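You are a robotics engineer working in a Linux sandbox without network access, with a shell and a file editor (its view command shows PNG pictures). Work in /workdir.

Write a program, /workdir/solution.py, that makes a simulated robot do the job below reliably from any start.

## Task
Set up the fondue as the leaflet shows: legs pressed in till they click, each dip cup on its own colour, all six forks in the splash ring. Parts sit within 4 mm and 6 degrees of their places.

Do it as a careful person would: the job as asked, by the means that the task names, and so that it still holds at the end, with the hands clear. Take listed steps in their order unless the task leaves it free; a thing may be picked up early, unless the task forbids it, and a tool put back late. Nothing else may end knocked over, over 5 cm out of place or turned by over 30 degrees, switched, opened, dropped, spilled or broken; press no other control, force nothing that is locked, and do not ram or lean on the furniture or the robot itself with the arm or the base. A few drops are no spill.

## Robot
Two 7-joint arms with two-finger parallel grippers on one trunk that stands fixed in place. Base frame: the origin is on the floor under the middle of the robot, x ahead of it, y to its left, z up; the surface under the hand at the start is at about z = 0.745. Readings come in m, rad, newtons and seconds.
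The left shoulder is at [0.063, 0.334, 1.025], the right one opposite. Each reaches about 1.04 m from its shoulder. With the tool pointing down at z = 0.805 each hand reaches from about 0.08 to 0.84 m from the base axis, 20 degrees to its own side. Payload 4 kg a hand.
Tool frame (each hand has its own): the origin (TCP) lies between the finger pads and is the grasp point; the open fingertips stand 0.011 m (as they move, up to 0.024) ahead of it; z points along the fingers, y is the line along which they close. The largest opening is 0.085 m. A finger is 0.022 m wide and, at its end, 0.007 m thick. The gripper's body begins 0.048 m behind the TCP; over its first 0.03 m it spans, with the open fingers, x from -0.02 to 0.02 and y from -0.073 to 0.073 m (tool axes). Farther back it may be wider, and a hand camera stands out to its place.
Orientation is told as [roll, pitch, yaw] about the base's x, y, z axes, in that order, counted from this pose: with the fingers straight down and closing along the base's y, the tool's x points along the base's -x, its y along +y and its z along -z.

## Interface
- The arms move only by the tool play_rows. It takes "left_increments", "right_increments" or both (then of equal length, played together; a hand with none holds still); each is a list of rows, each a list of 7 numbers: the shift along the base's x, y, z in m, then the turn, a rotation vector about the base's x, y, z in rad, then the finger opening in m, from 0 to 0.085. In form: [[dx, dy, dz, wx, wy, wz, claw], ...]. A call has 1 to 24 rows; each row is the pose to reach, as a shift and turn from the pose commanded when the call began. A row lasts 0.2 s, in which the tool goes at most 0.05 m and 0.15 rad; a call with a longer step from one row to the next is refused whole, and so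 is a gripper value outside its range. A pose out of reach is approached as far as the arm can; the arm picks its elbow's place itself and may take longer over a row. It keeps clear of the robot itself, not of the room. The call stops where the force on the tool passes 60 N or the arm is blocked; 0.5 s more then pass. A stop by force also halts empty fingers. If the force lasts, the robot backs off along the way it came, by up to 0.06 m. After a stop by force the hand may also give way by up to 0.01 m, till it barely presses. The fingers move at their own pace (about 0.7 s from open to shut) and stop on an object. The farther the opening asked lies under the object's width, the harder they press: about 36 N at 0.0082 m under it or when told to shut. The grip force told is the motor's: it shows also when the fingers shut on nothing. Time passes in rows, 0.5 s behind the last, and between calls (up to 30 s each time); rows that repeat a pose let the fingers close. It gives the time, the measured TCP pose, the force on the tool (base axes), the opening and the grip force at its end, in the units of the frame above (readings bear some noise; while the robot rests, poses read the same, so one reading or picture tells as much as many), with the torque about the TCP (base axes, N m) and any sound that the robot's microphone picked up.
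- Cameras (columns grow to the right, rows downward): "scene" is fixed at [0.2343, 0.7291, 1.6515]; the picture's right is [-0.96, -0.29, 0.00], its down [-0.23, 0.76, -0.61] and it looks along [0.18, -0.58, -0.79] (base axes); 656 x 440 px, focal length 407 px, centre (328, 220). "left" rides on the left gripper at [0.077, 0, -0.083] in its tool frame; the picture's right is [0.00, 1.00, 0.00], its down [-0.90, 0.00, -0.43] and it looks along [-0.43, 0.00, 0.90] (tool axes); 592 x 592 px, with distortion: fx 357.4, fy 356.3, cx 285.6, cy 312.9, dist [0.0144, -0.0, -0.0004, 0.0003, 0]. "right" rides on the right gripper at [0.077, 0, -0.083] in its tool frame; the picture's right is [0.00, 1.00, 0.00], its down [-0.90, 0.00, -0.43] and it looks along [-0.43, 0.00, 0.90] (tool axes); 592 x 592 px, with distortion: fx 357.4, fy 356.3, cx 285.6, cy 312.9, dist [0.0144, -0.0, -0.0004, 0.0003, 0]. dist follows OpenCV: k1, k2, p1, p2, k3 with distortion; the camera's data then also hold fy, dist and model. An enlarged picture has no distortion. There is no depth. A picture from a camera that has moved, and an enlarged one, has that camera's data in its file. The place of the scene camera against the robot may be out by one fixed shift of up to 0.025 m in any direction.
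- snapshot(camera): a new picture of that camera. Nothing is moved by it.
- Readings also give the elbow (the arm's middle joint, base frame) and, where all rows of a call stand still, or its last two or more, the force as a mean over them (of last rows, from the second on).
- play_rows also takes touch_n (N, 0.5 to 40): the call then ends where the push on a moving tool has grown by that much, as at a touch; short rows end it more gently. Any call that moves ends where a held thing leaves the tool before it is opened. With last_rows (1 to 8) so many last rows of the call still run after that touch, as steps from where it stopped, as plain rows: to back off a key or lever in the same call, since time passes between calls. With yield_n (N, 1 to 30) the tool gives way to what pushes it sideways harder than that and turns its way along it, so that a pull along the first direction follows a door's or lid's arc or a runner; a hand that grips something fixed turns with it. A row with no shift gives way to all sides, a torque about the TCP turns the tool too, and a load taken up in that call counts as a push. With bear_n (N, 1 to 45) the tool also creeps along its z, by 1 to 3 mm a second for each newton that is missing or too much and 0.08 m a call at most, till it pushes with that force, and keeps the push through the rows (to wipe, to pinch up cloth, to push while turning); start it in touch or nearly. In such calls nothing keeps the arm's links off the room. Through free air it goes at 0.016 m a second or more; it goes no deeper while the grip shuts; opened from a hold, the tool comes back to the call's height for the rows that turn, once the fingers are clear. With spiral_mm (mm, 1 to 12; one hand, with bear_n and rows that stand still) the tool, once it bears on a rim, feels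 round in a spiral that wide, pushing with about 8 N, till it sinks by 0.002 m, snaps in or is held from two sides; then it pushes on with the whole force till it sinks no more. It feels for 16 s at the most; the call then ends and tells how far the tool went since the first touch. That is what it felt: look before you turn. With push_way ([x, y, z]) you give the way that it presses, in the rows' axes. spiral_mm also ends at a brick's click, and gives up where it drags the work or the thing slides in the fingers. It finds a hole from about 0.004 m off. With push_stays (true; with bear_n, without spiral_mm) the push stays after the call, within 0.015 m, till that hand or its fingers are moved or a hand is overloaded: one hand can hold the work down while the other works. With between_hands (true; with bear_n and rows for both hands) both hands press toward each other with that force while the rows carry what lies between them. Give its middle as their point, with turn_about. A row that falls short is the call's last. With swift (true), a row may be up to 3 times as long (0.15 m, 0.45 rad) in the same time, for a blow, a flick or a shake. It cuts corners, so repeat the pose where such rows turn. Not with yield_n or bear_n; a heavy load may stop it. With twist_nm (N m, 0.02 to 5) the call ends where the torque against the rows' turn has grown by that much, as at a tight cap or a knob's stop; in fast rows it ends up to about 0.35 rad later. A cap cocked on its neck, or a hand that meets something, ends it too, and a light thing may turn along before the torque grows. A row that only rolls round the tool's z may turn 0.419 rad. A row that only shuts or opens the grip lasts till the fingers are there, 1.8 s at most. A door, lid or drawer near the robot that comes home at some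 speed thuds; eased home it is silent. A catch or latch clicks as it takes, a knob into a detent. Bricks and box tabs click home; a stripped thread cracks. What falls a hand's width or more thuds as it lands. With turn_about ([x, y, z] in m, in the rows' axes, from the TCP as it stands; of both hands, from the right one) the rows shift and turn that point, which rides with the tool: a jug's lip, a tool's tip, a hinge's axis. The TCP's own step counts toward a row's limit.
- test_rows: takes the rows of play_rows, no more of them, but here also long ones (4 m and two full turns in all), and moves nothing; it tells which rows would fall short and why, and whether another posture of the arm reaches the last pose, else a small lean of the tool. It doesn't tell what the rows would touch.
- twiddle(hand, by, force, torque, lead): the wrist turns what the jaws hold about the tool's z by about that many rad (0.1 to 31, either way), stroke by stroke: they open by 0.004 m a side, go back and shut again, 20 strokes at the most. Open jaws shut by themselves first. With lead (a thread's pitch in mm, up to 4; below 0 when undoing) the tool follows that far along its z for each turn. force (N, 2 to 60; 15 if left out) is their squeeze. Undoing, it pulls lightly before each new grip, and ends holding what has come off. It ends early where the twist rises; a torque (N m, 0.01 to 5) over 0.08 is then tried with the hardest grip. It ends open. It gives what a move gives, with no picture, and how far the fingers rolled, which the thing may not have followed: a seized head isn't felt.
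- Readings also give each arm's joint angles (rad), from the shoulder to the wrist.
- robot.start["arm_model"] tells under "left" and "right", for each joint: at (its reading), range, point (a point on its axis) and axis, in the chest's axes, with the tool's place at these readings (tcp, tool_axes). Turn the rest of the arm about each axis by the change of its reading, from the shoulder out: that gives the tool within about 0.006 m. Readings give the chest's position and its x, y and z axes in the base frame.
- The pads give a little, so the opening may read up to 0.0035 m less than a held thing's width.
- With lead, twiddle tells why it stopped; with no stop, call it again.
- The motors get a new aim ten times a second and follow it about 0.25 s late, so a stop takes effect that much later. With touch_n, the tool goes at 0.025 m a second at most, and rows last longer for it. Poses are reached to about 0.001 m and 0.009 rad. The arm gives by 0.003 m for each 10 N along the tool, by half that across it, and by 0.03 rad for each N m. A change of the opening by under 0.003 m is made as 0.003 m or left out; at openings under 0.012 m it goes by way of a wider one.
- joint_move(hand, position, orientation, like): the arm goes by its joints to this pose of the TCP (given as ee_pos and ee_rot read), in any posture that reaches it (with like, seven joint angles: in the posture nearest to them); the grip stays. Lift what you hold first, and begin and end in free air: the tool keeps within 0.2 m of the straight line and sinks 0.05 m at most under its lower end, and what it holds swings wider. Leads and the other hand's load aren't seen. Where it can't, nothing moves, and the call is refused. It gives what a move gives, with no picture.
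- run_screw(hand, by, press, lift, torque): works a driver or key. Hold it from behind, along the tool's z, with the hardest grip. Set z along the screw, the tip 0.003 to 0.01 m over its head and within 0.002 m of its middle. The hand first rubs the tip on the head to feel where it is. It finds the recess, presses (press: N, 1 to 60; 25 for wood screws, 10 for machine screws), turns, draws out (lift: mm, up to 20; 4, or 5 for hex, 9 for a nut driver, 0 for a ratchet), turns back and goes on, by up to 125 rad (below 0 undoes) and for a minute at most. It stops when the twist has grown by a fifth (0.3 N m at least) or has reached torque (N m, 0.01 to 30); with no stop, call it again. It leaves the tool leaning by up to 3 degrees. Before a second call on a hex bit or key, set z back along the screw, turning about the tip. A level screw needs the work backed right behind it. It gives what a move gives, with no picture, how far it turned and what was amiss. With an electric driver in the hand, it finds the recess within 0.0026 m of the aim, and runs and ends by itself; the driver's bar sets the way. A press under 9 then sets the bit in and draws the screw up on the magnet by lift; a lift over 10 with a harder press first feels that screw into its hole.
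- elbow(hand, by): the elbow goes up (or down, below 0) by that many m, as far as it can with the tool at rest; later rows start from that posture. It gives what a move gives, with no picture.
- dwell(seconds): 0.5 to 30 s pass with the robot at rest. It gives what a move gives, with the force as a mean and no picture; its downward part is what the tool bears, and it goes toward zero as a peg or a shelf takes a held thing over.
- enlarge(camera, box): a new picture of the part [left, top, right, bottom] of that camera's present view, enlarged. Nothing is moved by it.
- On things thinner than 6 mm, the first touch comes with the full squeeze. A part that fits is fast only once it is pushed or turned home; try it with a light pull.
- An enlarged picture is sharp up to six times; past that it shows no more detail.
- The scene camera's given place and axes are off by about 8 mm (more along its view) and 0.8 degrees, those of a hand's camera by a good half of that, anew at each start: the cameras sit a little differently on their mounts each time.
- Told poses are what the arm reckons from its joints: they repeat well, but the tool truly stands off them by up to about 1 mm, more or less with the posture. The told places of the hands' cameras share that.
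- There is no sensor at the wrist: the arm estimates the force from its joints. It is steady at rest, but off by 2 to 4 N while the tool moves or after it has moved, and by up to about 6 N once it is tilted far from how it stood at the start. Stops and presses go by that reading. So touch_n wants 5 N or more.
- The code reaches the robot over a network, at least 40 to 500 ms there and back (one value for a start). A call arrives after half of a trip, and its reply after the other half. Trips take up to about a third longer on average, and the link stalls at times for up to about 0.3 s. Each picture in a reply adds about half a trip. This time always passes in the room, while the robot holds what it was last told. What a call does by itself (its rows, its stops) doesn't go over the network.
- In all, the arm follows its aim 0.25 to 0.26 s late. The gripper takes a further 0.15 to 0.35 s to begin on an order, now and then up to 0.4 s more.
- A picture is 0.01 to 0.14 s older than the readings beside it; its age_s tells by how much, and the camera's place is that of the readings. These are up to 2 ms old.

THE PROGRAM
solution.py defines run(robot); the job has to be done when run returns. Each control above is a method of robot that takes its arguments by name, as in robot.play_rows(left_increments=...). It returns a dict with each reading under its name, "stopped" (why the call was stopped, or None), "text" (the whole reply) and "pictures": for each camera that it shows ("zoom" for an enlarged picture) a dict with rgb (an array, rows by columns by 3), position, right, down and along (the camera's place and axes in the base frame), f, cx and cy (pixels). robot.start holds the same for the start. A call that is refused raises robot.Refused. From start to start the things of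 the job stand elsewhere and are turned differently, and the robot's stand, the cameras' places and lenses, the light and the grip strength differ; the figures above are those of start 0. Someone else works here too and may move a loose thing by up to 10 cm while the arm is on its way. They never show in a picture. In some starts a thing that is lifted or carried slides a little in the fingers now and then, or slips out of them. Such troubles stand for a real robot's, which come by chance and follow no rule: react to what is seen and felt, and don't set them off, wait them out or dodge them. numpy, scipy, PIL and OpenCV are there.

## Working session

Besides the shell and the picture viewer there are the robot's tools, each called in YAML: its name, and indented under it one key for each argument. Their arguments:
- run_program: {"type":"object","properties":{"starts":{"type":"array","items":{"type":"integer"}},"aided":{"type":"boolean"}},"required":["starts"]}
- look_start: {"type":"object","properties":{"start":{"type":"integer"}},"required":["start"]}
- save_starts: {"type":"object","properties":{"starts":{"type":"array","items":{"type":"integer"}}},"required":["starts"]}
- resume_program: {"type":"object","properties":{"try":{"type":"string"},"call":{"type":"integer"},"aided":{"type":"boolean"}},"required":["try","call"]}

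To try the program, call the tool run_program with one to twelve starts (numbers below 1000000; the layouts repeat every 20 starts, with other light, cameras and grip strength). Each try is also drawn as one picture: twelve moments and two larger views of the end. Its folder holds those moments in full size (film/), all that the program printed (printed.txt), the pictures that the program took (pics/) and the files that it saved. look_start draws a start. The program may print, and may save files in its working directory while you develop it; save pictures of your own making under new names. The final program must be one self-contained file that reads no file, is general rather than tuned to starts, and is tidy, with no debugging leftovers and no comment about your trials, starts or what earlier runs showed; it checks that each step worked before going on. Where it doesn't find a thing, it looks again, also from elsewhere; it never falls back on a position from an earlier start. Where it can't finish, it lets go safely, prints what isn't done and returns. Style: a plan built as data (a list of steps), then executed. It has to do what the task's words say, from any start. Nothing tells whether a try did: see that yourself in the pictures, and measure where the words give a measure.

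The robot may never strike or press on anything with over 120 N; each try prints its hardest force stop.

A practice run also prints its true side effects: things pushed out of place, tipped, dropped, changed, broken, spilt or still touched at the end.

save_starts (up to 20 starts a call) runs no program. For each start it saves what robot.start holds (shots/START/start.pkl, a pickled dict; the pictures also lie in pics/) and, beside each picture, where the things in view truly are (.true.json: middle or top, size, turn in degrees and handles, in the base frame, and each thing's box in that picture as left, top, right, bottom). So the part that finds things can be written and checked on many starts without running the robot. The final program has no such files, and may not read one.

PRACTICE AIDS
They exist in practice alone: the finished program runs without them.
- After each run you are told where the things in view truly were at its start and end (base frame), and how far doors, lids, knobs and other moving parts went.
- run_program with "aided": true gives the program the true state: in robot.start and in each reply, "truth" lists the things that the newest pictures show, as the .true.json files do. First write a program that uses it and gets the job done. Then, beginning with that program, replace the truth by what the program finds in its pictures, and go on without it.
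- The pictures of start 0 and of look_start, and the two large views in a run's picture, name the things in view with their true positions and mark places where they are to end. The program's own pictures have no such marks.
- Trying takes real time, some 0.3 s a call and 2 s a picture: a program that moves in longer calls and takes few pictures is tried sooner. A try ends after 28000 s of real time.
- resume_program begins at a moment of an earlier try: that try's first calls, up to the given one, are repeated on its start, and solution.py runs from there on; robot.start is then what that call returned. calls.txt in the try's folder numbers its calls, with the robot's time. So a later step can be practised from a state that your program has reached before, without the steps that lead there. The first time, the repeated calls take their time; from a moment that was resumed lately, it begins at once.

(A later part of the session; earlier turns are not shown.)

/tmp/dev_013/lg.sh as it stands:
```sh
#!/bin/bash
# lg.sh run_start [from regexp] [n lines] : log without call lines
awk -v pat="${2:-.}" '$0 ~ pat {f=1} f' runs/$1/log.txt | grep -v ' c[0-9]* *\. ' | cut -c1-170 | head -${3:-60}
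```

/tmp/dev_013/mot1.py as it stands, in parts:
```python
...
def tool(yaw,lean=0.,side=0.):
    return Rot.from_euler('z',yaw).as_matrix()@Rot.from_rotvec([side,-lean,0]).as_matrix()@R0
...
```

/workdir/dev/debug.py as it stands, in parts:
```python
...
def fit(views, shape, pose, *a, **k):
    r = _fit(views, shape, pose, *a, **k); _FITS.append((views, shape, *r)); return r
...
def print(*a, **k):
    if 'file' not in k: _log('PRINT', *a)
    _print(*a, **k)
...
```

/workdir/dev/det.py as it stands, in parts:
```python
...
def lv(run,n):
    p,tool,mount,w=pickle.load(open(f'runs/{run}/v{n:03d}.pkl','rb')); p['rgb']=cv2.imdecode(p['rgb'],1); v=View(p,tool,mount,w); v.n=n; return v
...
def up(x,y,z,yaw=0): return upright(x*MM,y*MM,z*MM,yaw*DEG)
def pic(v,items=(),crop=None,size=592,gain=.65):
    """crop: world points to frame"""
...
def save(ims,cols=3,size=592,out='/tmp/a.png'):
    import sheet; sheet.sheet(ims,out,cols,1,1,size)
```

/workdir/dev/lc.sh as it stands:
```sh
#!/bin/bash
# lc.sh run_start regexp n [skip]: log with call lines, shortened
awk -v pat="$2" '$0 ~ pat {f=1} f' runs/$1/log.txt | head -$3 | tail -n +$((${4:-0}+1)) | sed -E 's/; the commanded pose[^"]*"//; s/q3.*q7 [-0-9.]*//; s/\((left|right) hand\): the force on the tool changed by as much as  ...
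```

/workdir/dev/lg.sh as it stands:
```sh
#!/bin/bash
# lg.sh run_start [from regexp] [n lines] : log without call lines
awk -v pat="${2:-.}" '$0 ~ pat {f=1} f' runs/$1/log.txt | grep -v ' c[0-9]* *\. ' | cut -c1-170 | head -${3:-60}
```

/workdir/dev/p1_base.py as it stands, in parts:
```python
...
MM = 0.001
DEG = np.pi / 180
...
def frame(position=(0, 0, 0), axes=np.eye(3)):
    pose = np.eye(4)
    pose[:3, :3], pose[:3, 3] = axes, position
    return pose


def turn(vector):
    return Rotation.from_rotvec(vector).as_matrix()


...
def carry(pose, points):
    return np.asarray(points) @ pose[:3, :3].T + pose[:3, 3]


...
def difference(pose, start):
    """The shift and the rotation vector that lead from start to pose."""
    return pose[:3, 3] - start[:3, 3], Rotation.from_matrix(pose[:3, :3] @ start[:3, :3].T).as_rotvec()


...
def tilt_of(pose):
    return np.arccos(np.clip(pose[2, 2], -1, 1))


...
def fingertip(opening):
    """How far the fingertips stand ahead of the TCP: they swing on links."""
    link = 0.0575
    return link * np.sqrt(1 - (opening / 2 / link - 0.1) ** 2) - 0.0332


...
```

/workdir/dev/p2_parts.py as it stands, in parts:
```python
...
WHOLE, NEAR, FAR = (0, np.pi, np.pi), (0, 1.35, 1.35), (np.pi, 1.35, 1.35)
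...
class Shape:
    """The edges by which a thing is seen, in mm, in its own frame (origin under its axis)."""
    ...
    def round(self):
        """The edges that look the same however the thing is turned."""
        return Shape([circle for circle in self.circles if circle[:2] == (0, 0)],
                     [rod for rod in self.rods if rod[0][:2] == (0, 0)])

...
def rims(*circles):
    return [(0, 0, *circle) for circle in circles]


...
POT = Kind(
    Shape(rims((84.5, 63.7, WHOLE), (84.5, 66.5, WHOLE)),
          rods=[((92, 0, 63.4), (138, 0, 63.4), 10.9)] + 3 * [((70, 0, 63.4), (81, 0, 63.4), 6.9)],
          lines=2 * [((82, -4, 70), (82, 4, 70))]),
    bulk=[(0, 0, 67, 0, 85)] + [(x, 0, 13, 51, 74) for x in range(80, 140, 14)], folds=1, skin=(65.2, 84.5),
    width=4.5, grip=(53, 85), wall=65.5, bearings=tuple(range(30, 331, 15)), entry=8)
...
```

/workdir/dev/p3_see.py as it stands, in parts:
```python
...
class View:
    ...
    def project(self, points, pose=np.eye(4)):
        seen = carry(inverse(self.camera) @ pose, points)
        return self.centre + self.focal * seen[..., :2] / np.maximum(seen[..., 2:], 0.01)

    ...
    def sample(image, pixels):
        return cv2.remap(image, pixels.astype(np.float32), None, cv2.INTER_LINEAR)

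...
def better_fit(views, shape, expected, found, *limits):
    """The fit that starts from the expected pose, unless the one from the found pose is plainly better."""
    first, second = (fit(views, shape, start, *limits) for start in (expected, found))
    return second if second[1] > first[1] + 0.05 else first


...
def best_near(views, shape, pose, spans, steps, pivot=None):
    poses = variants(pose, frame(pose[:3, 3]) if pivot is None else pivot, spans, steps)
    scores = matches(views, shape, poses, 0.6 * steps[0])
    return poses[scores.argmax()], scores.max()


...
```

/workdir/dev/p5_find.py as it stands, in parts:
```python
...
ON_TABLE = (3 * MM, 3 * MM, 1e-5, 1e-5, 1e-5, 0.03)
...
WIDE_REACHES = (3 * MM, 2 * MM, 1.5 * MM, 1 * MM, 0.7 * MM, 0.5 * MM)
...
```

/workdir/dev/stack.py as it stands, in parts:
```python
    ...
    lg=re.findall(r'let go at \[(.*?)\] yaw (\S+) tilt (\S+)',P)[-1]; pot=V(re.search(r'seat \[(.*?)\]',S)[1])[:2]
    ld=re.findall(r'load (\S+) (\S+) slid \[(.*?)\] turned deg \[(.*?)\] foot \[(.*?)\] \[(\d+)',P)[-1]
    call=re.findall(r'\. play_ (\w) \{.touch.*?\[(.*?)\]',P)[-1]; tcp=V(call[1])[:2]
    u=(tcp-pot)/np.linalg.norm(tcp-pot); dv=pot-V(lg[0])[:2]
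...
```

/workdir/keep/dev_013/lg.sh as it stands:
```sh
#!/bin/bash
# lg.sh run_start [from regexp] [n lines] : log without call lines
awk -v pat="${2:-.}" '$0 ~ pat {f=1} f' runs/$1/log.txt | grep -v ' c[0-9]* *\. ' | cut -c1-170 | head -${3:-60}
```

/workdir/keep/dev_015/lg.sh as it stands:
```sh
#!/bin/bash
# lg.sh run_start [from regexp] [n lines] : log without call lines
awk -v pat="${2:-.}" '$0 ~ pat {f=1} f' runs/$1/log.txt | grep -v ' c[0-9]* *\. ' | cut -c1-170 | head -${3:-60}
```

View /tmp/a.png

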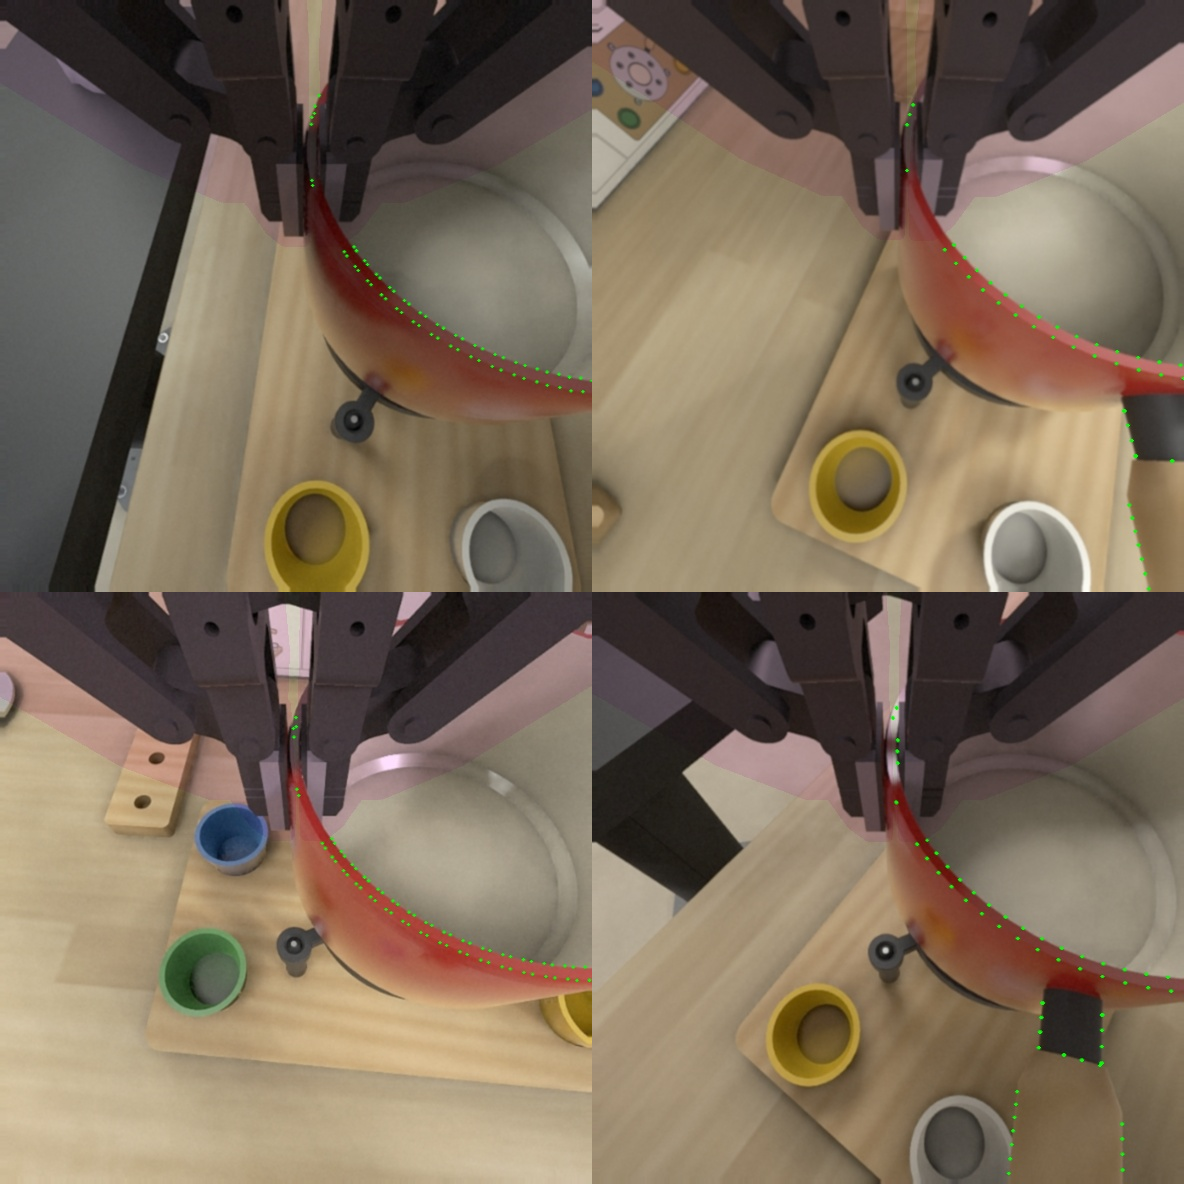

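```bash
cd /workdir; cat > dev/potfloor.py <<'EOF'
exec(open('dev/det.py').read())
import re
R=np.arange(46,70,.2); Z=np.arange(-2,24,.25)
acc={'far':np.zeros((len(Z),len(R))),'near':np.zeros((len(Z),len(R)))}; ims=[]
for s in range(28,36):
    run=f'019_start{s}'; T=open(f'runs/{run}/log.txt').read()
    ns=eval(re.findall(r'INSPECT4 POT .*(\[\d+, .*\])',T)[-1]); vs=[lv(run,n) for n in ns]
    m=re.findall(r'STEP splash.*seat \[(.*?)\]',T)[-1]; x,y,_=map(float,m.split())
    yaw=float(re.findall(r'STEP pot \d.*seat .*yaw (\S+)',T)[-1])
    pose,sup=fit(vs,POT.shape,up(x,y,826,yaw),(2*MM,2*MM,MM,.005,.005,.03)); print(s,pose[:3,3]*1e3,tilt_of(pose)/DEG,sup)
    m=re.findall(r'locate POT sure.*\[(.*?)\] yaw (\S+) tilt.*\[(\d+)\]',T)[-1]; v0=lv(run,int(m[2])); x,y,_=map(float,m[0].split())
    p0,_=fit([v0],POT.shape,up(x,y,745,float(m[1])),ON_TABLE)
    for key,mid,items in (('far',np.pi,[(v,pose) for v in vs]),('near',0,[(v0,p0)])):
      for v,p in items:
        for i,z in enumerate(Z):
            for j,r in enumerate(R[::1]):
                pass
        eye=carry(inverse(p),v.camera[:3,3]); a=np.arctan2(eye[1],eye[0])+mid+np.linspace(-1,1,40)*(1.0 if key=='far' else .8)
        zz,rr,aa=np.meshgrid(Z,R,a,indexing='ij')
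        P=lambda d:v.project(MM*np.stack([(rr+d)*np.cos(aa),(rr+d)*np.sin(aa),zz],-1),p).reshape(len(Z),-1,2)
        d=v.sample(v.image,P(.3))-v.sample(v.image,P(-.3)); ok=v.sample(v.clear,P(0))
        acc[key]+=(np.minimum(np.sqrt((d**2).mean(-1))/v.faint,1.)*ok).reshape(zz.shape).mean(-1)
    if s<31: ims+=[pic(vs[0],[(Shape(rims((9.5,58.4,FAR))),pose)]),pic(v0,[(Shape(rims((9.5,58.4,FAR),(8,66,NEAR))),p0)])]
for k,a in acc.items():
    pk=np.argwhere((a==maximum_filter(a,7)));  print(k,sorted([(round(a[i,j],1),Z[i],round(R[j],1)) for i,j in pk])[::-1][:10])
save(ims)
EOF
python3 dev/potfloor.py
```

```text
28 [375.09  11.36 826.88] 0.1723223020171056 0.6519916142557652
29 [388.23  72.32 826.84] 0.26317717539227414 0.6932642487046632
30 [518.59 -26.57 826.85] 0.535804422898661 0.6060606060606061
31 [470.67  37.83 826.54] 0.24544400777770942 0.6444212721584984
32 [558.5   60.43 826.92] 0.2091210484620827 0.4788004136504654
33 [407.21 -55.2  826.92] 0.3532736862548826 0.6226611226611226
34 [410.88  79.68 826.74] 0.20464548955870063 0.7362869198312236
35 [458.71  81.27 827.04] 0.24937021934986217 0.6933471933471933
far [(np.float64(18.3), np.float64(12.75), np.float64(56.8)), (np.float64(18.3), np.float64(11.0), np.float64(58.0)), (np.float64(13.6), np.float64(17.5), np.float64(61.6)), (np.float64(13.5), np.float64(15.5), np.float64(63.0)), (np.float64(8.7), np.float64(23.75), np.float64(61.8)), (np.float64(7.6), np.float64(13.5), np.float64(52.8)), (np.float64(7.6), np.float64(11.75), np.float64(53.8)), (np.float64(7.6), np.float64(9.75), np.float64(55.0)), (np.float64(7.5), np.float64(18.0), np.float64(49.8)), (np.float64(7.5), np.float64(16.75), np.float64(50.6))]
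near [(np.float64(7.5), np.float64(15.75), np.float64(67.0)), (np.float64(7.5), np.float64(13.75), np.float64(67.0)), (np.float64(7.4), np.float64(21.5), np.float64(67.6)), (np.float64(4.6), np.float64(23.75), np.float64(49.0)), (np.float64(4.5), np.float64(17.75), np.float64(47.6)), (np.float64(4.2), np.float64(23.25), np.float64(52.2)), (np.float64(4.2), np.float64(21.0), np.float64(51.6)), (np.float64(4.2), np.float64(20.0), np.float64(51.4)), (np.float64(4.1), np.float64(15.0), np.float64(49.8)), (np.float64(4.1), np.float64(12.25), np.float64(49.2))]
```

View /tmp/a.png

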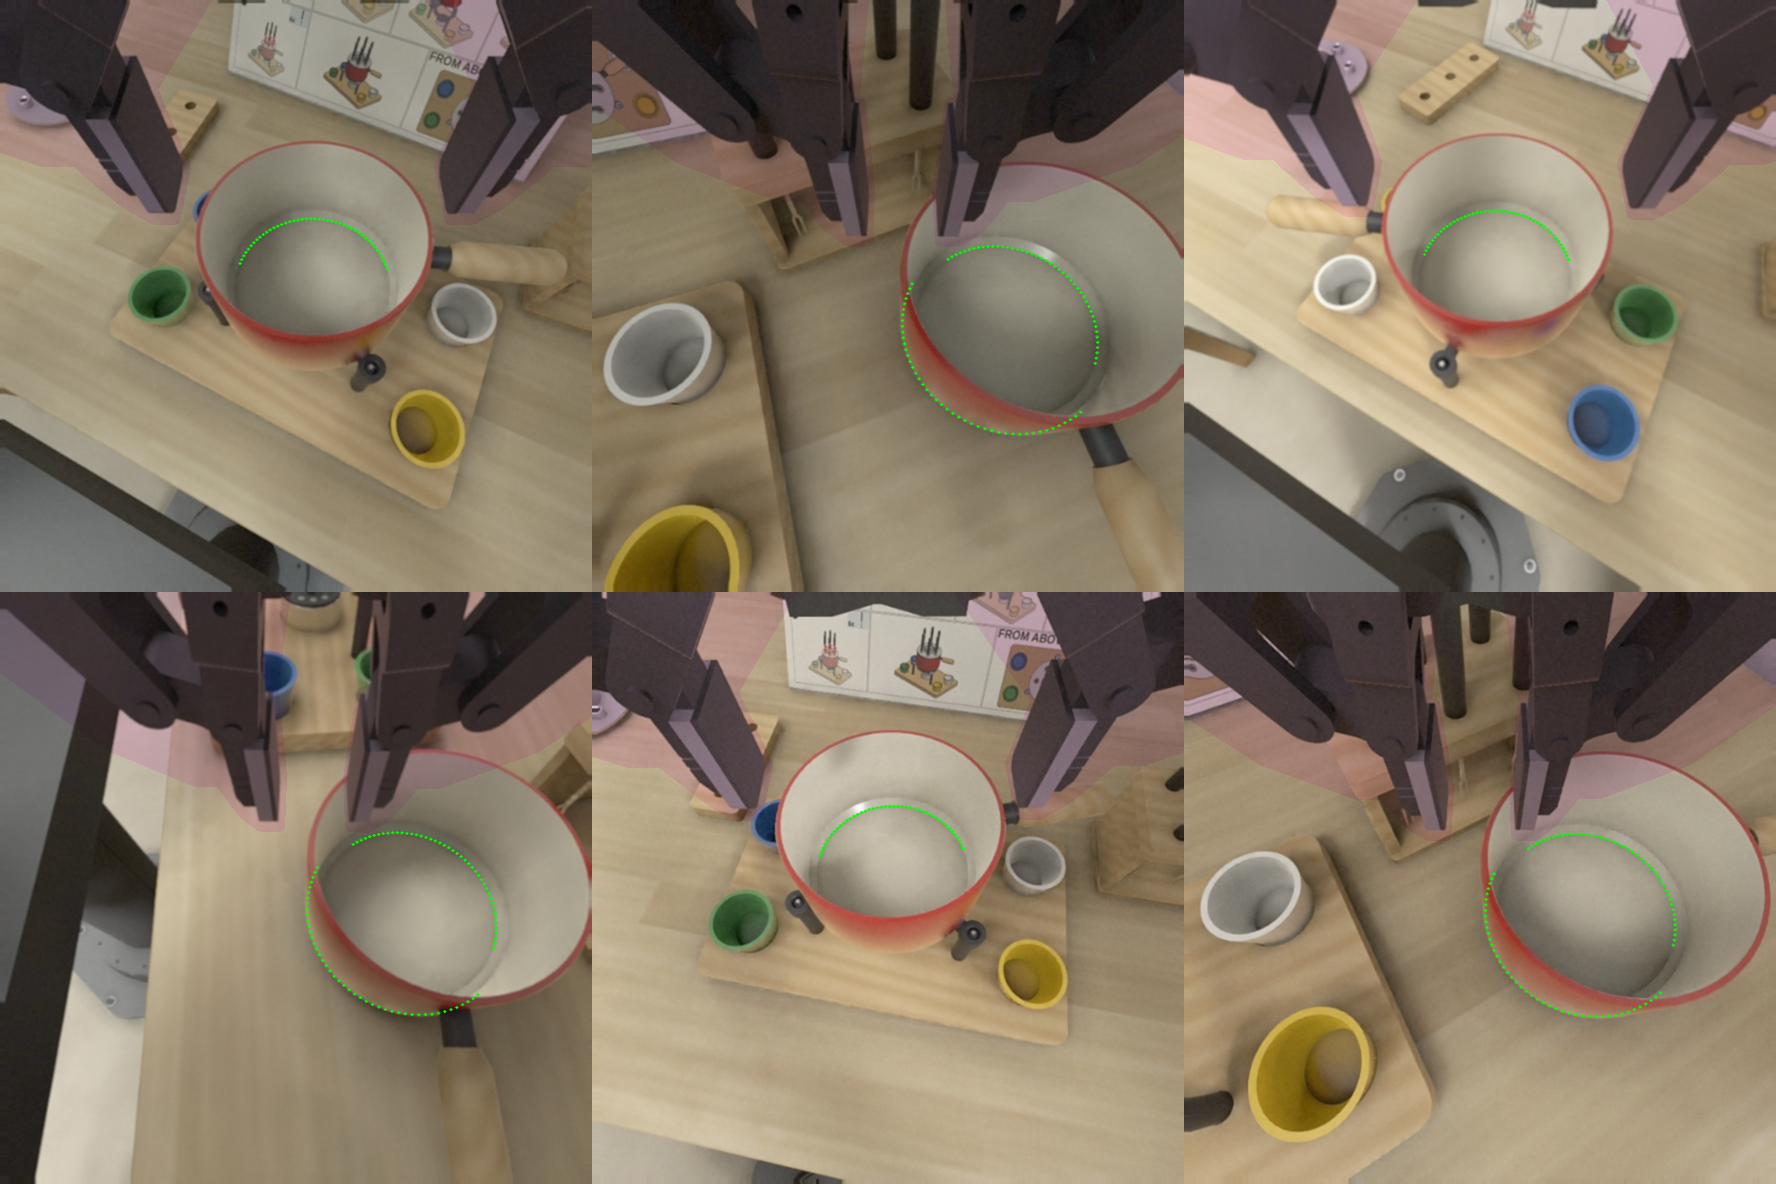

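```bash
cd /workdir; cat > dev/pothand.py <<'EOF'
exec(open('dev/det.py').read())
import re
V=lambda s:np.array(s.split(),float)
def shape(*c): return Shape(POT.shape.circles+rims(*c),POT.shape.rods,POT.shape.lines)
F1,F2,N=(10.5,58.3,FAR),(14.8,63.5,FAR),(13.5,66.7,NEAR)
S={'old':POT.shape,'floor':shape(F1,F2),'sil':shape(N),'all':shape(F1,F2,N)}
ims=[]; E={k:[] for k in S}
for s in range(28,36):
    run=f'019_start{s}'; T=open(f'runs/{run}/log.txt').read()
    b=T.rindex(re.findall(r'STEP pot \d',T)[-1]); c=T.rindex('STEP splash'); P=T[b:c]
    final=V(re.findall(r'STEP splash.*seat \[(.*?)\]',T)[-1]); yaw=float(re.search(r'seat .*yaw (\S+)',P)[1])
    ld=re.findall(r'load (\S+) (\S+) slid \[(.*?)\] turned deg \[(.*?)\] foot \[(.*?)\] \[(\d+)',P)[-1]
    call=re.findall(r'\. play_ (\w) \{.touch.*?\[(.*?)\]',P)[-1]
    err=V(re.findall(r'error \[(.*?)\]',T)[call[0]=='r'])
    v=lv(run,int(ld[5])); Tf=frame((V(call[1])+err)*MM, v.tool[:3,:3]@turn(-V(ld[3])*DEG))
    seat=V(re.search(r'seat \[(.*?)\]',P)[1])
    pose0=up(*(seat+(0,0,33)),yaw); out=[]
    pivot=v.tool@frame((0,0,fingertip(.0048)-16*MM))
    for k,sh in S.items():
        slid,_=best_near([v],sh,pose0,(5*MM,0,12*MM,0,.14,0),(MM,1,MM,*[1.5*MM/POT.radius]*3),pivot)
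        pose,sup=better_fit([v],sh,pose0,slid,(2*MM,MM,2*MM,.015,.03,.015),pivot,WIDE_REACHES[2:]+(.4*MM,))
        L=inverse(v.tool)@pose; e=Tf[:3,:3].T@((Tf@L)[:3,3]*1e3-final); E[k].append(e)
        out+=[k,e,'%.1f %.2f'%((v.tool[:3,:3].T@difference(pose,pose0)[1])[1]/DEG,sup)]
    print(s,*out); ims.append(pic(v,[(sh,pose)]))
for k in E: print(k,np.mean(E[k],0),np.std(E[k],0))
save(ims[:6])
EOF
python3 dev/pothand.py
```

```text
28 old [-5.04 -0.11 77.53] -2.1 0.60 floor [-2.14 -0.61 80.12] -0.2 0.69 sil [-0.48  0.58 79.08] 0.6 0.58 all [-0.71  1.21 77.84] 0.3 0.57
29 old [ 3.57  0.25 78.72] 1.4 0.92 floor [ 0.88  0.37 77.58] -0.2 0.81 sil [ 1.53  0.51 78.22] 0.2 0.77 all [ 1.41  0.96 76.8 ] -0.1 0.76
30 old [ 4.32 -0.83 81.26] 2.9 0.87 floor [-1.22 -0.59 78.4 ] 0.8 0.64 sil [ 0.8   0.86 75.97] 0.2 0.59 all [ 0.57  0.98 76.66] 0.2 0.68
31 old [-0.74 -0.11 79.5 ] -0.1 0.73 floor [-1.03  0.37 78.82] -0.3 0.72 sil [-0.08  0.03 79.92] 0.4 0.71 all [-0.3   0.88 78.02] -0.1 0.71
32 old [ 4.34  2.59 79.23] 1.5 0.79 floor [ 1.45  2.42 77.43] -0.4 0.63 sil [ 1.81  2.69 77.35] -0.2 0.63 all [ 1.76  2.83 76.91] -0.3 0.60
33 old [ 0.32  2.19 77.55] 0.6 0.86 floor [-0.78  2.15 76.31] -0.2 0.78 sil [-0.54  1.44 75.67] -0.1 0.76 all [-0.93  1.98 76.5 ] -0.3 0.70
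34 old [ 2.61 -1.13 78.95] 1.2 0.80 floor [ 2.1  -0.3  77.72] 0.8 0.55 sil [ 0.41 -0.76 77.59] -0.1 0.60 all [ 0.75 -0.74 75.72] -0.3 0.55
35 old [ 2.62  1.97 77.48] 1.5 0.79 floor [ 0.64  1.2  74.22] -0.1 0.55 sil [ 0.87  1.23 74.74] 0.1 0.62 all [ 0.84  1.23 74.32] 0.0 0.55
old [ 1.5   0.6  78.78] [3.   1.35 1.21]
floor [-0.01  0.62 77.58] [1.39 1.11 1.64]
sil [ 0.54  0.82 77.32] [0.82 0.96 1.66]
all [ 0.42  1.17 76.6 ] [0.91 0.95 1.1 ]
```

```bash
cd /workdir; dev/lg.sh 019_start28 'STEP burner' 32; echo; grep -n -B3 -A8 "load.*0\.54" runs/019_start28/log.txt | cut -c1-220 | head -40; echo; dev/lc.sh 019_start35 'STEP pot 0' 12
```

```text
  60.9 c31 STEP burner cup 0.1s [315.8 253.2 745. ] yaw 0.0 tilt 0.0 left cost 0.7 lean 10->10 w 58 seat [375.1  13.9 753. ] yaw -31.5 tilt 0.0
  92.2 c36    locate BURNER sure 0.87 d [ 0.4  1.  -0. ] dyaw 0.0 [316.2 254.2 745. ] yaw 0.0 tilt 0.0 [26]
 100.7 c40 PRINT burner cup: the part has slipped out of the fingers
 126.7 c58      review BURNER  False sure 0.28 off [0. 0. 0.]  tilt 0.0 
 126.7 c58 STOCK 1.7s 27 34 new: BUR(315,251 s0.87) | old: CUPy(566,60 s0.88) FOR(544,-192 s0.82) CUPb(585,167 s0.84) CUPw(669,-240 s0.95) FOR(499,-284 s0.84) REG(401,260
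 126.7 c58 STEP burner cup 0.1s [315.5 250.5 745. ] yaw 0.0 tilt 0.0 left cost 1.4 lean 10->10 w 58 seat [375.4  14.  753. ] yaw -166.5 tilt 0.0
 144.8 c63    locate BURNER sure 0.08 d [2.5 1.4 0. ] dyaw -0.0 [318.  251.9 745. ] yaw 0.0 tilt 0.0 [35]
 144.8 c63 PRINT burner cup: the part is not where it was
 177.9 c82      review BURNER  True sure 0.38 off [-2.6 -1.1  0.6]  tilt 0.4 
 201.4 c90    INSPECT4 BURNER  False sure 0.12 off [-2.2 -0.9  0.6]  tilt 0.4 [44, 45, 46, 47]
 201.4 c90 STOCK 1.9s 36 43 new: BUR(293,308 s0.90) | old: CUPy(565,60 s0.86) FOR(543,-192 s0.74) CUPb(585,166 s0.83) CUPw(668,-240 s0.93) FOR(498,-285 s0.83) REG(401,260
 201.4 c90 STEP burner cup 0.1s [293.4 308.5 745. ] yaw -0.0 tilt 0.0 left cost 2.0 lean 20->20 w 58 seat [375.   13.8 753. ] yaw 163.5 tilt 0.0
 229.8 c95    locate BURNER sure 0.91 d [-0.9 -0.9 -0. ] dyaw 0.0 [292.5 307.6 745. ] yaw -0.0 tilt 0.0 [48]
 245.4 c102    load 0.92 0.92 slid [-0.3  0.7 -0.6] turned deg [ 0.2  0.  -0. ] foot [-0.3  0.6 -0.6] [49]
 245.4 c102    host 0.77 0.77 [375.1  14.1 745. ] yaw -91.5 tilt 0.0 
 249.9 c104    let go at [374.7  13.4 753.8] yaw 163.5 tilt 0.3 level 8.8
 252.9 c107    inspect BURNER  True sure 0.89 off [ 0.5 -0.5  0.4]  tilt 0.3 [50]
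 252.9 c107 STEP flame regulator 0.1s [401.  259.5 744.3] yaw -0.1 tilt 0.8 left cost 0.5 lean 1->0 w 28 seat [375.7  13.6 780. ] yaw -91.5 tilt 0.0
 261.0 c112    locate REGULATOR sure 0.86 d [-1.8 -0.1  0. ] dyaw 0.2 [399.1 259.4 744.3] yaw 0.1 tilt 0.8 [51]
 273.2 c119    load 0.59 0.59 slid [ 0.2  1.  -1.2] turned deg [-0.2  0.7  3.1] foot [ 0.4  1.1 -1.2] [52]
 273.2 c119    host 0.88 0.88 0.70 [375.8  13.3 753.4] yaw 163.5 tilt 0.3 
 277.3 c121    let go at [375.6  13.5 780.6] yaw -91.5 tilt 0.2 level 35.6
 280.0 c124    inspect REGULATOR  True sure 0.86 off [0.2 0.4 0.7] dyaw -0.7 tilt 0.5 [53]
 280.0 c124 STEP leg 1 0.2s [523.7 268.3 749. ] yaw 0.0 tilt 0.1 left cost 0.2 lean 0->0 w 14 seat [335.4 -50.7 753. ] yaw -91.5 tilt 0.0
 286.6 c128    locate LEG sure 0.75 d [-1.7 -0.2 -0. ] dyaw -0.0 [522. 268. 749.] yaw 0.0 tilt 0.1 [54]
 298.9 c135    load 0.76 0.43 slid [ 0.3  0.9 -0.9] turned deg [0.3 0.2 0. ] foot [ 0.5  0.7 -0.9] [55, 56]
 298.9 c135    host 0.45 0.44 [374.8  14.7 745. ] yaw -91.3 tilt 0.0 
 306.1 c138    let go at [335.3 -50.4 755.4] yaw -91.4 tilt 0.2 level 10.4
 309.4 c141    inspect LEG  True sure 0.80 off [0.2 0.4 0.1]  tilt 0.4 [57]
 309.4 c141 STEP leg 2 0.1s [473.4 264.4 748.2] yaw 0.0 tilt 0.4 left cost 0.1 lean 0->0 w 14 seat [450.8  12.9 753. ] yaw -31.3 tilt 0.0
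 312.9 c143    locate LEG sure 0.74 d [-1.6  1.3  0. ] dyaw -0.0 [471.8 265.7 748.2] yaw 0.0 tilt 0.4 [58]
 324.5 c151    load 0.75 0.76 slid [ 1.7  1.  -0.6] turned deg [0.3 0.3 0. ] foot [ 2.   0.7 -0.6] [59, 60]

182- 385.7 c186      . play_ r  [ 420.3 -107.7  820.5] F [0.4, -0.8, 2.9] w 51.6 q3 0.009 q7 2.525 
183- 387.5 c187      . play_ r {'touch_n': 7} [ 421.  -108.7  808.9] F [0.2, -1.6, 2.2] w 51.6 q3 0.031 q7 2.546 ["stopped in row 7 (right hand): the force on the tool changed by as much as was asked; the commanded pose 
184- 389.7 c188      . play_ r  [ 421.3 -107.5  837.4] F [-1.2, -2.0, -1.1] w 51.6 q3 0.024 q7 2.539 
185: 390.9 c189    load 0.54 0.46 slid [-0.   0.1  0.1] turned deg [-0.4  0.2  0. ] foot [0.1 0.4 0.1] [68]
186- 390.9 c189    host 0.96 0.96 [375.2  14.  745. ] yaw -91.6 tilt 0.0 
187- 390.9 c190      . play_ r  [ 420.2 -106.7  819.8] F [0.0, -0.1, 2.4] w 51.6 q3 0.03 q7 2.522 
188- 392.7 c191      . play_ r {'touch_n': 7} [ 421.5 -107.1  809.4] F [-0.5, -0.5, 2.7] w 51.6 q3 0.024 q7 2.517 ["stopped in row 7 (right hand): the force on the tool changed by as much as was asked; the commanded pose
189- 394.9 c192      . play_ r  [ 420.5 -107.5  837.4] F [-0.8, 0.5, -1.3] w 51.6 q3 0.016 q7 2.513 
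190- 396.1 c193    load 0.64 0.42 slid [-0.   0.1  0.1] turned deg [-0.3  0.3  0. ] foot [0.2 0.3 0.1] [69]
191- 396.1 c193    host 0.97 0.97 [374.8  13.9 745. ] yaw -91.5 tilt 0.0 
192- 396.1 c194      . play_ r  [ 419.9 -108.3  820.7] F [-0.4, -1.2, 2.0] w 51.6 q3 0.017 q7 2.499 
193- 397.9 c195      . play_ r {'touch_n': 7} [ 420.4 -108.5  808.9] F [1.1, -1.9, 2.5] w 51.6 q3 0.012 q7 2.496 ["stopped in row 7 (right hand): the force on the tool changed by as much as was asked; the commanded pose 

 299.5 c193 STEP pot 0.1s [ 412.4 -252.9 745. ] yaw -81.4 tilt 0.0 right cost 1.9 lean 0->0 w 5 seat [459.6 79.8 826. ] yaw -70.0 tilt 0.0
 299.5 c194 . joint l [ 330. 510.7 1140.4] F [0.6, -2.2, 0.4] w 28.7 
 303.8 c195 . r [ 331.2 -369. 1140. ] F [0.2, -0.5, 0.2] w 24.4 
 305.1 c196 . joint r [ 389.4 -313.4 893.7] F [0.7, -0.6, -0.9] w 24.4 
 308.3 c197 locate POT sure 0.72 d [0.6 0.2 0. ] dyaw -0.1 [ 412.9 -252.7 745. ] yaw -81.5 tilt 0.0 [59]
 308.3 c198 . r {'touch_n': 7} [ 389.8 -313.3 854.1] F [-0.8, -0.7, 0.8] w 24.4 ["stopped in row 10 ]
 311.1 c198 PRINT pot: the fingers met something on the way down
 311.1 c199 . r [ 390.1 -313.7 876.2] F [0.7, -1.1, -1.6] w 24.4 
 311.8 c200 . r [ 389.6 -313.7 876.4] F [0.7, -0.8, -1.6] w 85.3 
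 313.1 c201 . joint r [ 379.7 -29.2 1079.8] F [0.2, -1.3, 0.5] w 85.3 
 316.1 c203 . joint r [ 589.9 -29.2 1059.7] F [0.2, 0.1, -1.6] w 85.3 
 318.8 c205 . joint r [ 620.1 -248.8 1068.8] F [0.7, -1.1, -1.5] w 85.3 
```

```bash
cd /workdir; sed -n 168,182p runs/019_start28/log.txt | cut -c1-200; sed -n 195,200p runs/019_start28/log.txt | cut -c1-200; dev/lg.sh 019_start35 'pot: the fingers' 6 | cut -c1-200; python3 - <<'EOF'
import cv2,glob,numpy as np
ims=[cv2.imread(glob.glob(f'runs/019_start{s}/o{n:03d}_*.jpg')[0]) for s,n in ((28,66),(28,67),(28,68),(28,70))]
cv2.imwrite('/tmp/a.png',np.vstack([np.hstack(ims[:2]),np.hstack(ims[2:])]))
EOF
for s in 28 29 30 31 32 33 34 35; do awk -v s=$s '/STEP/{n=0;buf="";leg=/STEP leg/} {buf=buf "\n" substr($0,1,150)} /  load /{n++} /let go/{if(leg&&n>1)print s, buf}' runs/019_start$s/log.txt | grep -v "joint\|locate" | tail -14; done
```

```text
 359.5 c173 STEP white dip cup 0.1s [ 668.1 -240.2  745.3] yaw -0.0 tilt 0.3 right cost 0.2 lean 0->0 w 53 seat [ 421.  -108.5  753. ] yaw 43.4 tilt 0.0
 359.5 c174      . joint l  [ 330.   452.8 1140.1] F [-0.3, -0.2, -1.4] w 34.4 q3 0.031 q7 2.737 
 365.6 c175      . play_ r  [ 329.8 -426.  1140.2] F [0.0, -2.0, 1.9] w 73.2 q3 0.113 q7 2.728 
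 367.1 c176      . joint r  [ 668.7 -239.2  935.6] F [0.2, -2.1, 1.8] w 73.2 q3 -0.017 q7 2.208 
 370.4 c177      . play_ r  [ 668.5 -239.1  845.9] F [-1.2, -1.5, 1.7] w 73.2 q3 -0.031 q7 2.199 
 371.8 c178    locate CUP sure 0.98 d [0.6 0.2 0. ] dyaw -0.0 [ 668.7 -240.   745.3] yaw -0.0 tilt 0.3 [66]
 371.8 c179      . play_ r {'touch_n': 7} [ 668.9 -239.1  791. ] F [0.2, -0.4, 2.4] w 73.2 q3 -0.037 q7 2.194 
 375.5 c180      . play_ r  [ 668.7 -239.1  790.9] F [0.2, -0.4, 2.1] w 52.0 q3 -0.037 q7 2.192 
 377.5 c181      . play_ r  [ 668.7 -238.7  850.8] F [-0.3, -0.6, -0.1] w 52.0 q3 -0.049 q7 2.189 
 379.1 c182      . play_ r  [ 668.1 -239.1 1010.6] F [0.4, -1.2, 0.0] w 52.0 q3 -0.038 q7 2.201 
 380.9 c183      . joint r  [ 420.9 -107.4 1010.6] F [1.8, -1.1, 1.2] w 52.0 q3 -0.003 q7 2.56 
 383.9 c184      . play_ r  [ 420.6 -107.5  836.6] F [-0.5, -0.9, 1.6] w 51.6 q3 -0.003 q7 2.555 
 385.7 c185    load 0.55 0.45 slid [-0.3 -0.4  0.8] turned deg [-0.4  1.7  0. ] foot [ 0.7 -0.1  0.8] [67]
 385.7 c185    host 0.99 0.99 [375.1  14.  745. ] yaw -91.5 tilt 0.0 
 385.7 c186      . play_ r  [ 420.3 -107.7  820.5] F [0.4, -0.8, 2.9] w 51.6 q3 0.009 q7 2.525 
 406.6 c196    let go at [ 422.1 -112.8  751.8] yaw 43.7 tilt 1.1 level 6.8
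 406.6 c197      . play_ r  [ 421.8 -110.8  798.3] F [0.9, -1.7, 2.4] w 73.2 q3 0.003 q7 2.482 
 408.0 c198      . play_ r  [ 421.6 -111.   853.6] F [-0.7, -1.0, -0.9] w 73.2 q3 -0.019 q7 2.484 
 409.4 c199    inspect CUP white True sure 0.98 off [1.  0.1 0.4]  tilt 0.0 [70]
 409.4 c199 STEP blue dip cup 0.1s [584.7 166.3 744.4] yaw -0.0 tilt 0.4 left cost 0.2 lean 0->0 w 53 seat [428.  134.5 753. ] yaw -1.5 tilt 0.0
 409.4 c200      . play_ r  [ 421.9 -111.1  902.8] F [1.0, -0.9, 0.4] w 73.2 q3 -0.037 q7 2.491 
 311.1 c198 PRINT pot: the fingers met something on the way down
 337.7 c218      review POT  False sure 0.11 off [0. 0. 0.] dyaw 0.0 tilt 0.0 
 337.7 c218      review POT  False sure 0.13 off [0. 0. 0.] dyaw 0.0 tilt 0.0 
 337.7 c218 STOCK 2.3s 60 67 new: POT(451,-307 s0.70) | old: FOR(650,-131 s0.81) FOR(688,-213 s0.78) FOR(605,-152 s0.74) FOR(643,-234 s0.84) FOR(669,-172 s0.76) FOR(624,-
 337.7 c218 STEP pot 0.1s [ 451.1 -307.1  745. ] yaw -80.4 tilt 0.0 right cost 2.1 lean 0->0 w 5 seat [459.8  80.2 826. ] yaw -70.0 tilt 0.0
 357.0 c222    locate POT sure 0.66 d [-0.2  0.9  0. ] dyaw 0.1 [ 451.  -306.2  745. ] yaw -80.2 tilt 0.0 [68]
 275.8 c129      . play_ l  [701.7 273.3 810.8] F [-0.2, 0.3, 1.4] w 13.6 q3 -0.028 q7 2.515 
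 277.4 c130      . play_ l  [701.3 273.3 911.3] F [-0.8, 0.2, -1.0] w 13.6 q3 -0.045 q7 2.512 
 282.3 c132      . play_ l  [424.1   7.7 852.5] F [0.0, -0.3, -0.2] w 13.6 q3 0.007 q7 2.416 
 283.5 c134    load 0.73 0.75 slid [ 1.2  0.2 -1.3] turned deg [0.1 0.1 0. ] foot [ 1.3  0.2 -1.3] [54, 55]
 283.5 c134    host 0.96 0.96 [385.8  72.9 745. ] yaw 90.2 tilt 0.0 
 283.5 c135      . play_ l  [424.7   6.8 834.6] F [-1.4, 0.3, 0.0] w 13.6 q3 0.03 q7 2.431 
 286.2 c136      . play_ l {'touch_n': 7} [425.    6.4 825.7] F [-2.0, 0.2, 0.5] w 13.6 q3 0.024 q7 2.428 ["stopped in row 6 (left hand): the force on
 288.4 c137      . play_ l  [425.2   6.9 852.3] F [-0.4, 0.6, -1.6] w 13.6 q3 0.017 q7 2.423 
 289.7 c139    load 0.75 0.74 slid [-0.1  0.   0.1] turned deg [-0.  0.  0.] foot [-0.1  0.   0.1] [56, 57]
 289.7 c139    host 0.90 0.90 [385.7  73.3 745. ] yaw 90.1 tilt 0.0 
 289.7 c140      . play_ l  [425.3   7.7 835.2] F [-1.6, 0.8, -0.9] w 13.6 q3 0.01 q7 2.429 
 292.5 c141      . play_ l {'touch_n': 7} [425.    6.9 816.4] F [-2.1, 0.0, 1.9] w 13.6 q3 0.005 q7 2.424 ["stopped in row 9 (left hand): the force on
 295.2 c142      . play_ l {'touch_n': 20} [424.5   6.8 815. ] F [-0.9, -0.3, 0.4] w 13.6 q3 0.0 q7 2.419 ['heard: snap', "stopped in row 8 (left hand
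 297.8 c142    let go at [423.9   7.4 755.4] yaw -30.1 tilt 0.0 level 10.4
 136.0 c71      . play_ l  [635.2 260.7 811.6] F [1.5, 0.7, 2.0] w 14.0 q3 -0.031 q7 2.48 
 137.4 c72      . play_ l  [634.6 260.8 911.4] F [1.4, -0.4, -0.6] w 14.0 q3 -0.052 q7 2.475 
 141.6 c74      . play_ l  [431.2 -29.  853. ] F [1.6, 0.4, 1.1] w 14.0 q3 -0.024 q7 2.381 
 142.6 c76    load 0.77 0.77 slid [ 0.9  0.7 -1.1] turned deg [ 0.3 -0.3  0. ] foot [ 0.6  0.4 -1.1] [33, 34]
 142.6 c76    host 0.98 0.98 [470.3  35.9 745. ] yaw -91.0 tilt 0.0 
 142.6 c77      . play_ l  [431.9 -30.  835.3] F [0.0, 0.3, 1.8] w 14.0 q3 -0.026 q7 2.379 
 144.2 c78      . play_ l {'touch_n': 7} [432.  -30.2 826. ] F [0.3, -0.9, 1.1] w 14.0 q3 -0.031 q7 2.374 ["stopped in row 7 (left hand): the force on
 146.2 c79      . play_ l  [432.1 -30.3 852.8] F [0.7, 0.4, -1.0] w 14.0 q3 -0.038 q7 2.372 
 147.2 c81    load 0.75 0.74 slid [ 0.2 -0.  -0.2] turned deg [-0.1 -0.   0. ] foot [ 0.1  0.1 -0.2] [35, 36]
 147.2 c81    host 0.81 0.81 [470.2  36.2 745. ] yaw -91.0 tilt 0.0 
 147.2 c82      . play_ l  [431.9 -29.5 835.6] F [-0.1, -0.1, 0.3] w 14.0 q3 -0.042 q7 2.368 
 148.8 c83      . play_ l {'touch_n': 7} [432.2 -30.3 816.9] F [1.4, 0.8, 2.1] w 14.0 q3 -0.047 q7 2.361 ["stopped in row 10 (left hand): the force on
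 151.5 c84      . play_ l {'touch_n': 20} [431.7 -29.9 815. ] F [-1.1, 2.0, -0.6] w 14.0 q3 -0.052 q7 2.358 ['heard: snap', "stopped in row 10 (left h
 154.1 c84    let go at [431.  -29.1 755.7] yaw -31.1 tilt 0.1 level 10.7
 227.1 c101      . play_ l  [758.  298.6 813.2] F [-0.3, -1.5, 0.3] w 13.6 q3 -0.003 q7 2.482 
 228.9 c102      . play_ l  [757.7 298.3 913. ] F [-1.4, -0.1, -0.9] w 13.6 q3 -0.023 q7 2.501 
 233.4 c104      . play_ l  [633.5  60.1 855.3] F [0.0, 0.1, -0.9] w 13.6 q3 -0.049 q7 2.583 
 234.8 c106    load 0.76 0.76 slid [ 0.9  0.1 -0. ] turned deg [-0.  -0.3  0. ] foot [0.6 0.1 0. ] [41, 42]
 234.8 c106    host 0.86 0.86 [558.6  59.6 745. ] yaw -89.7 tilt 0.0 
 234.8 c107      . play_ l  [634.2  60.1 838.4] F [-1.2, -1.3, -0.1] w 13.6 q3 -0.049 q7 2.578 
 238.0 c108      . play_ l {'touch_n': 7} [634.7  59.7 830.2] F [0.3, -0.1, 0.0] w 13.6 q3 -0.052 q7 2.573 ["stopped in row 6 (left hand): the force o
 240.2 c109      . play_ l  [634.7  60.2 855.6] F [-1.6, 0.4, -1.1] w 13.6 q3 -0.061 q7 2.578 
 241.6 c111    load 0.76 0.77 slid [-0.  0. -0.] turned deg [0.  0.3 0. ] foot [ 0.2 -0.  -0.1] [43, 44]
 241.6 c111    host 0.77 0.75 [559.   60.3 745. ] yaw -89.7 tilt 0.0 
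 241.6 c112      . play_ l  [634.1  61.1 838. ] F [1.1, 0.5, -1.5] w 13.6 q3 -0.061 q7 2.571 
 244.7 c113      . play_ l {'touch_n': 7} [634.1  60.  819.8] F [-1.4, 0.2, -0.3] w 13.6 q3 -0.063 q7 2.56 ["stopped in row 10 (left hand): the force 
 247.6 c114      . play_ l {'touch_n': 20} [634.4  60.  818.4] F [-1.6, -0.3, 0.0] w 13.6 q3 -0.066 q7 2.557 ['heard: snap', "stopped in row 12 (left 
 250.9 c114    let go at [634.8  60.1 755.5] yaw -29.8 tilt 0.1 level 10.5
```

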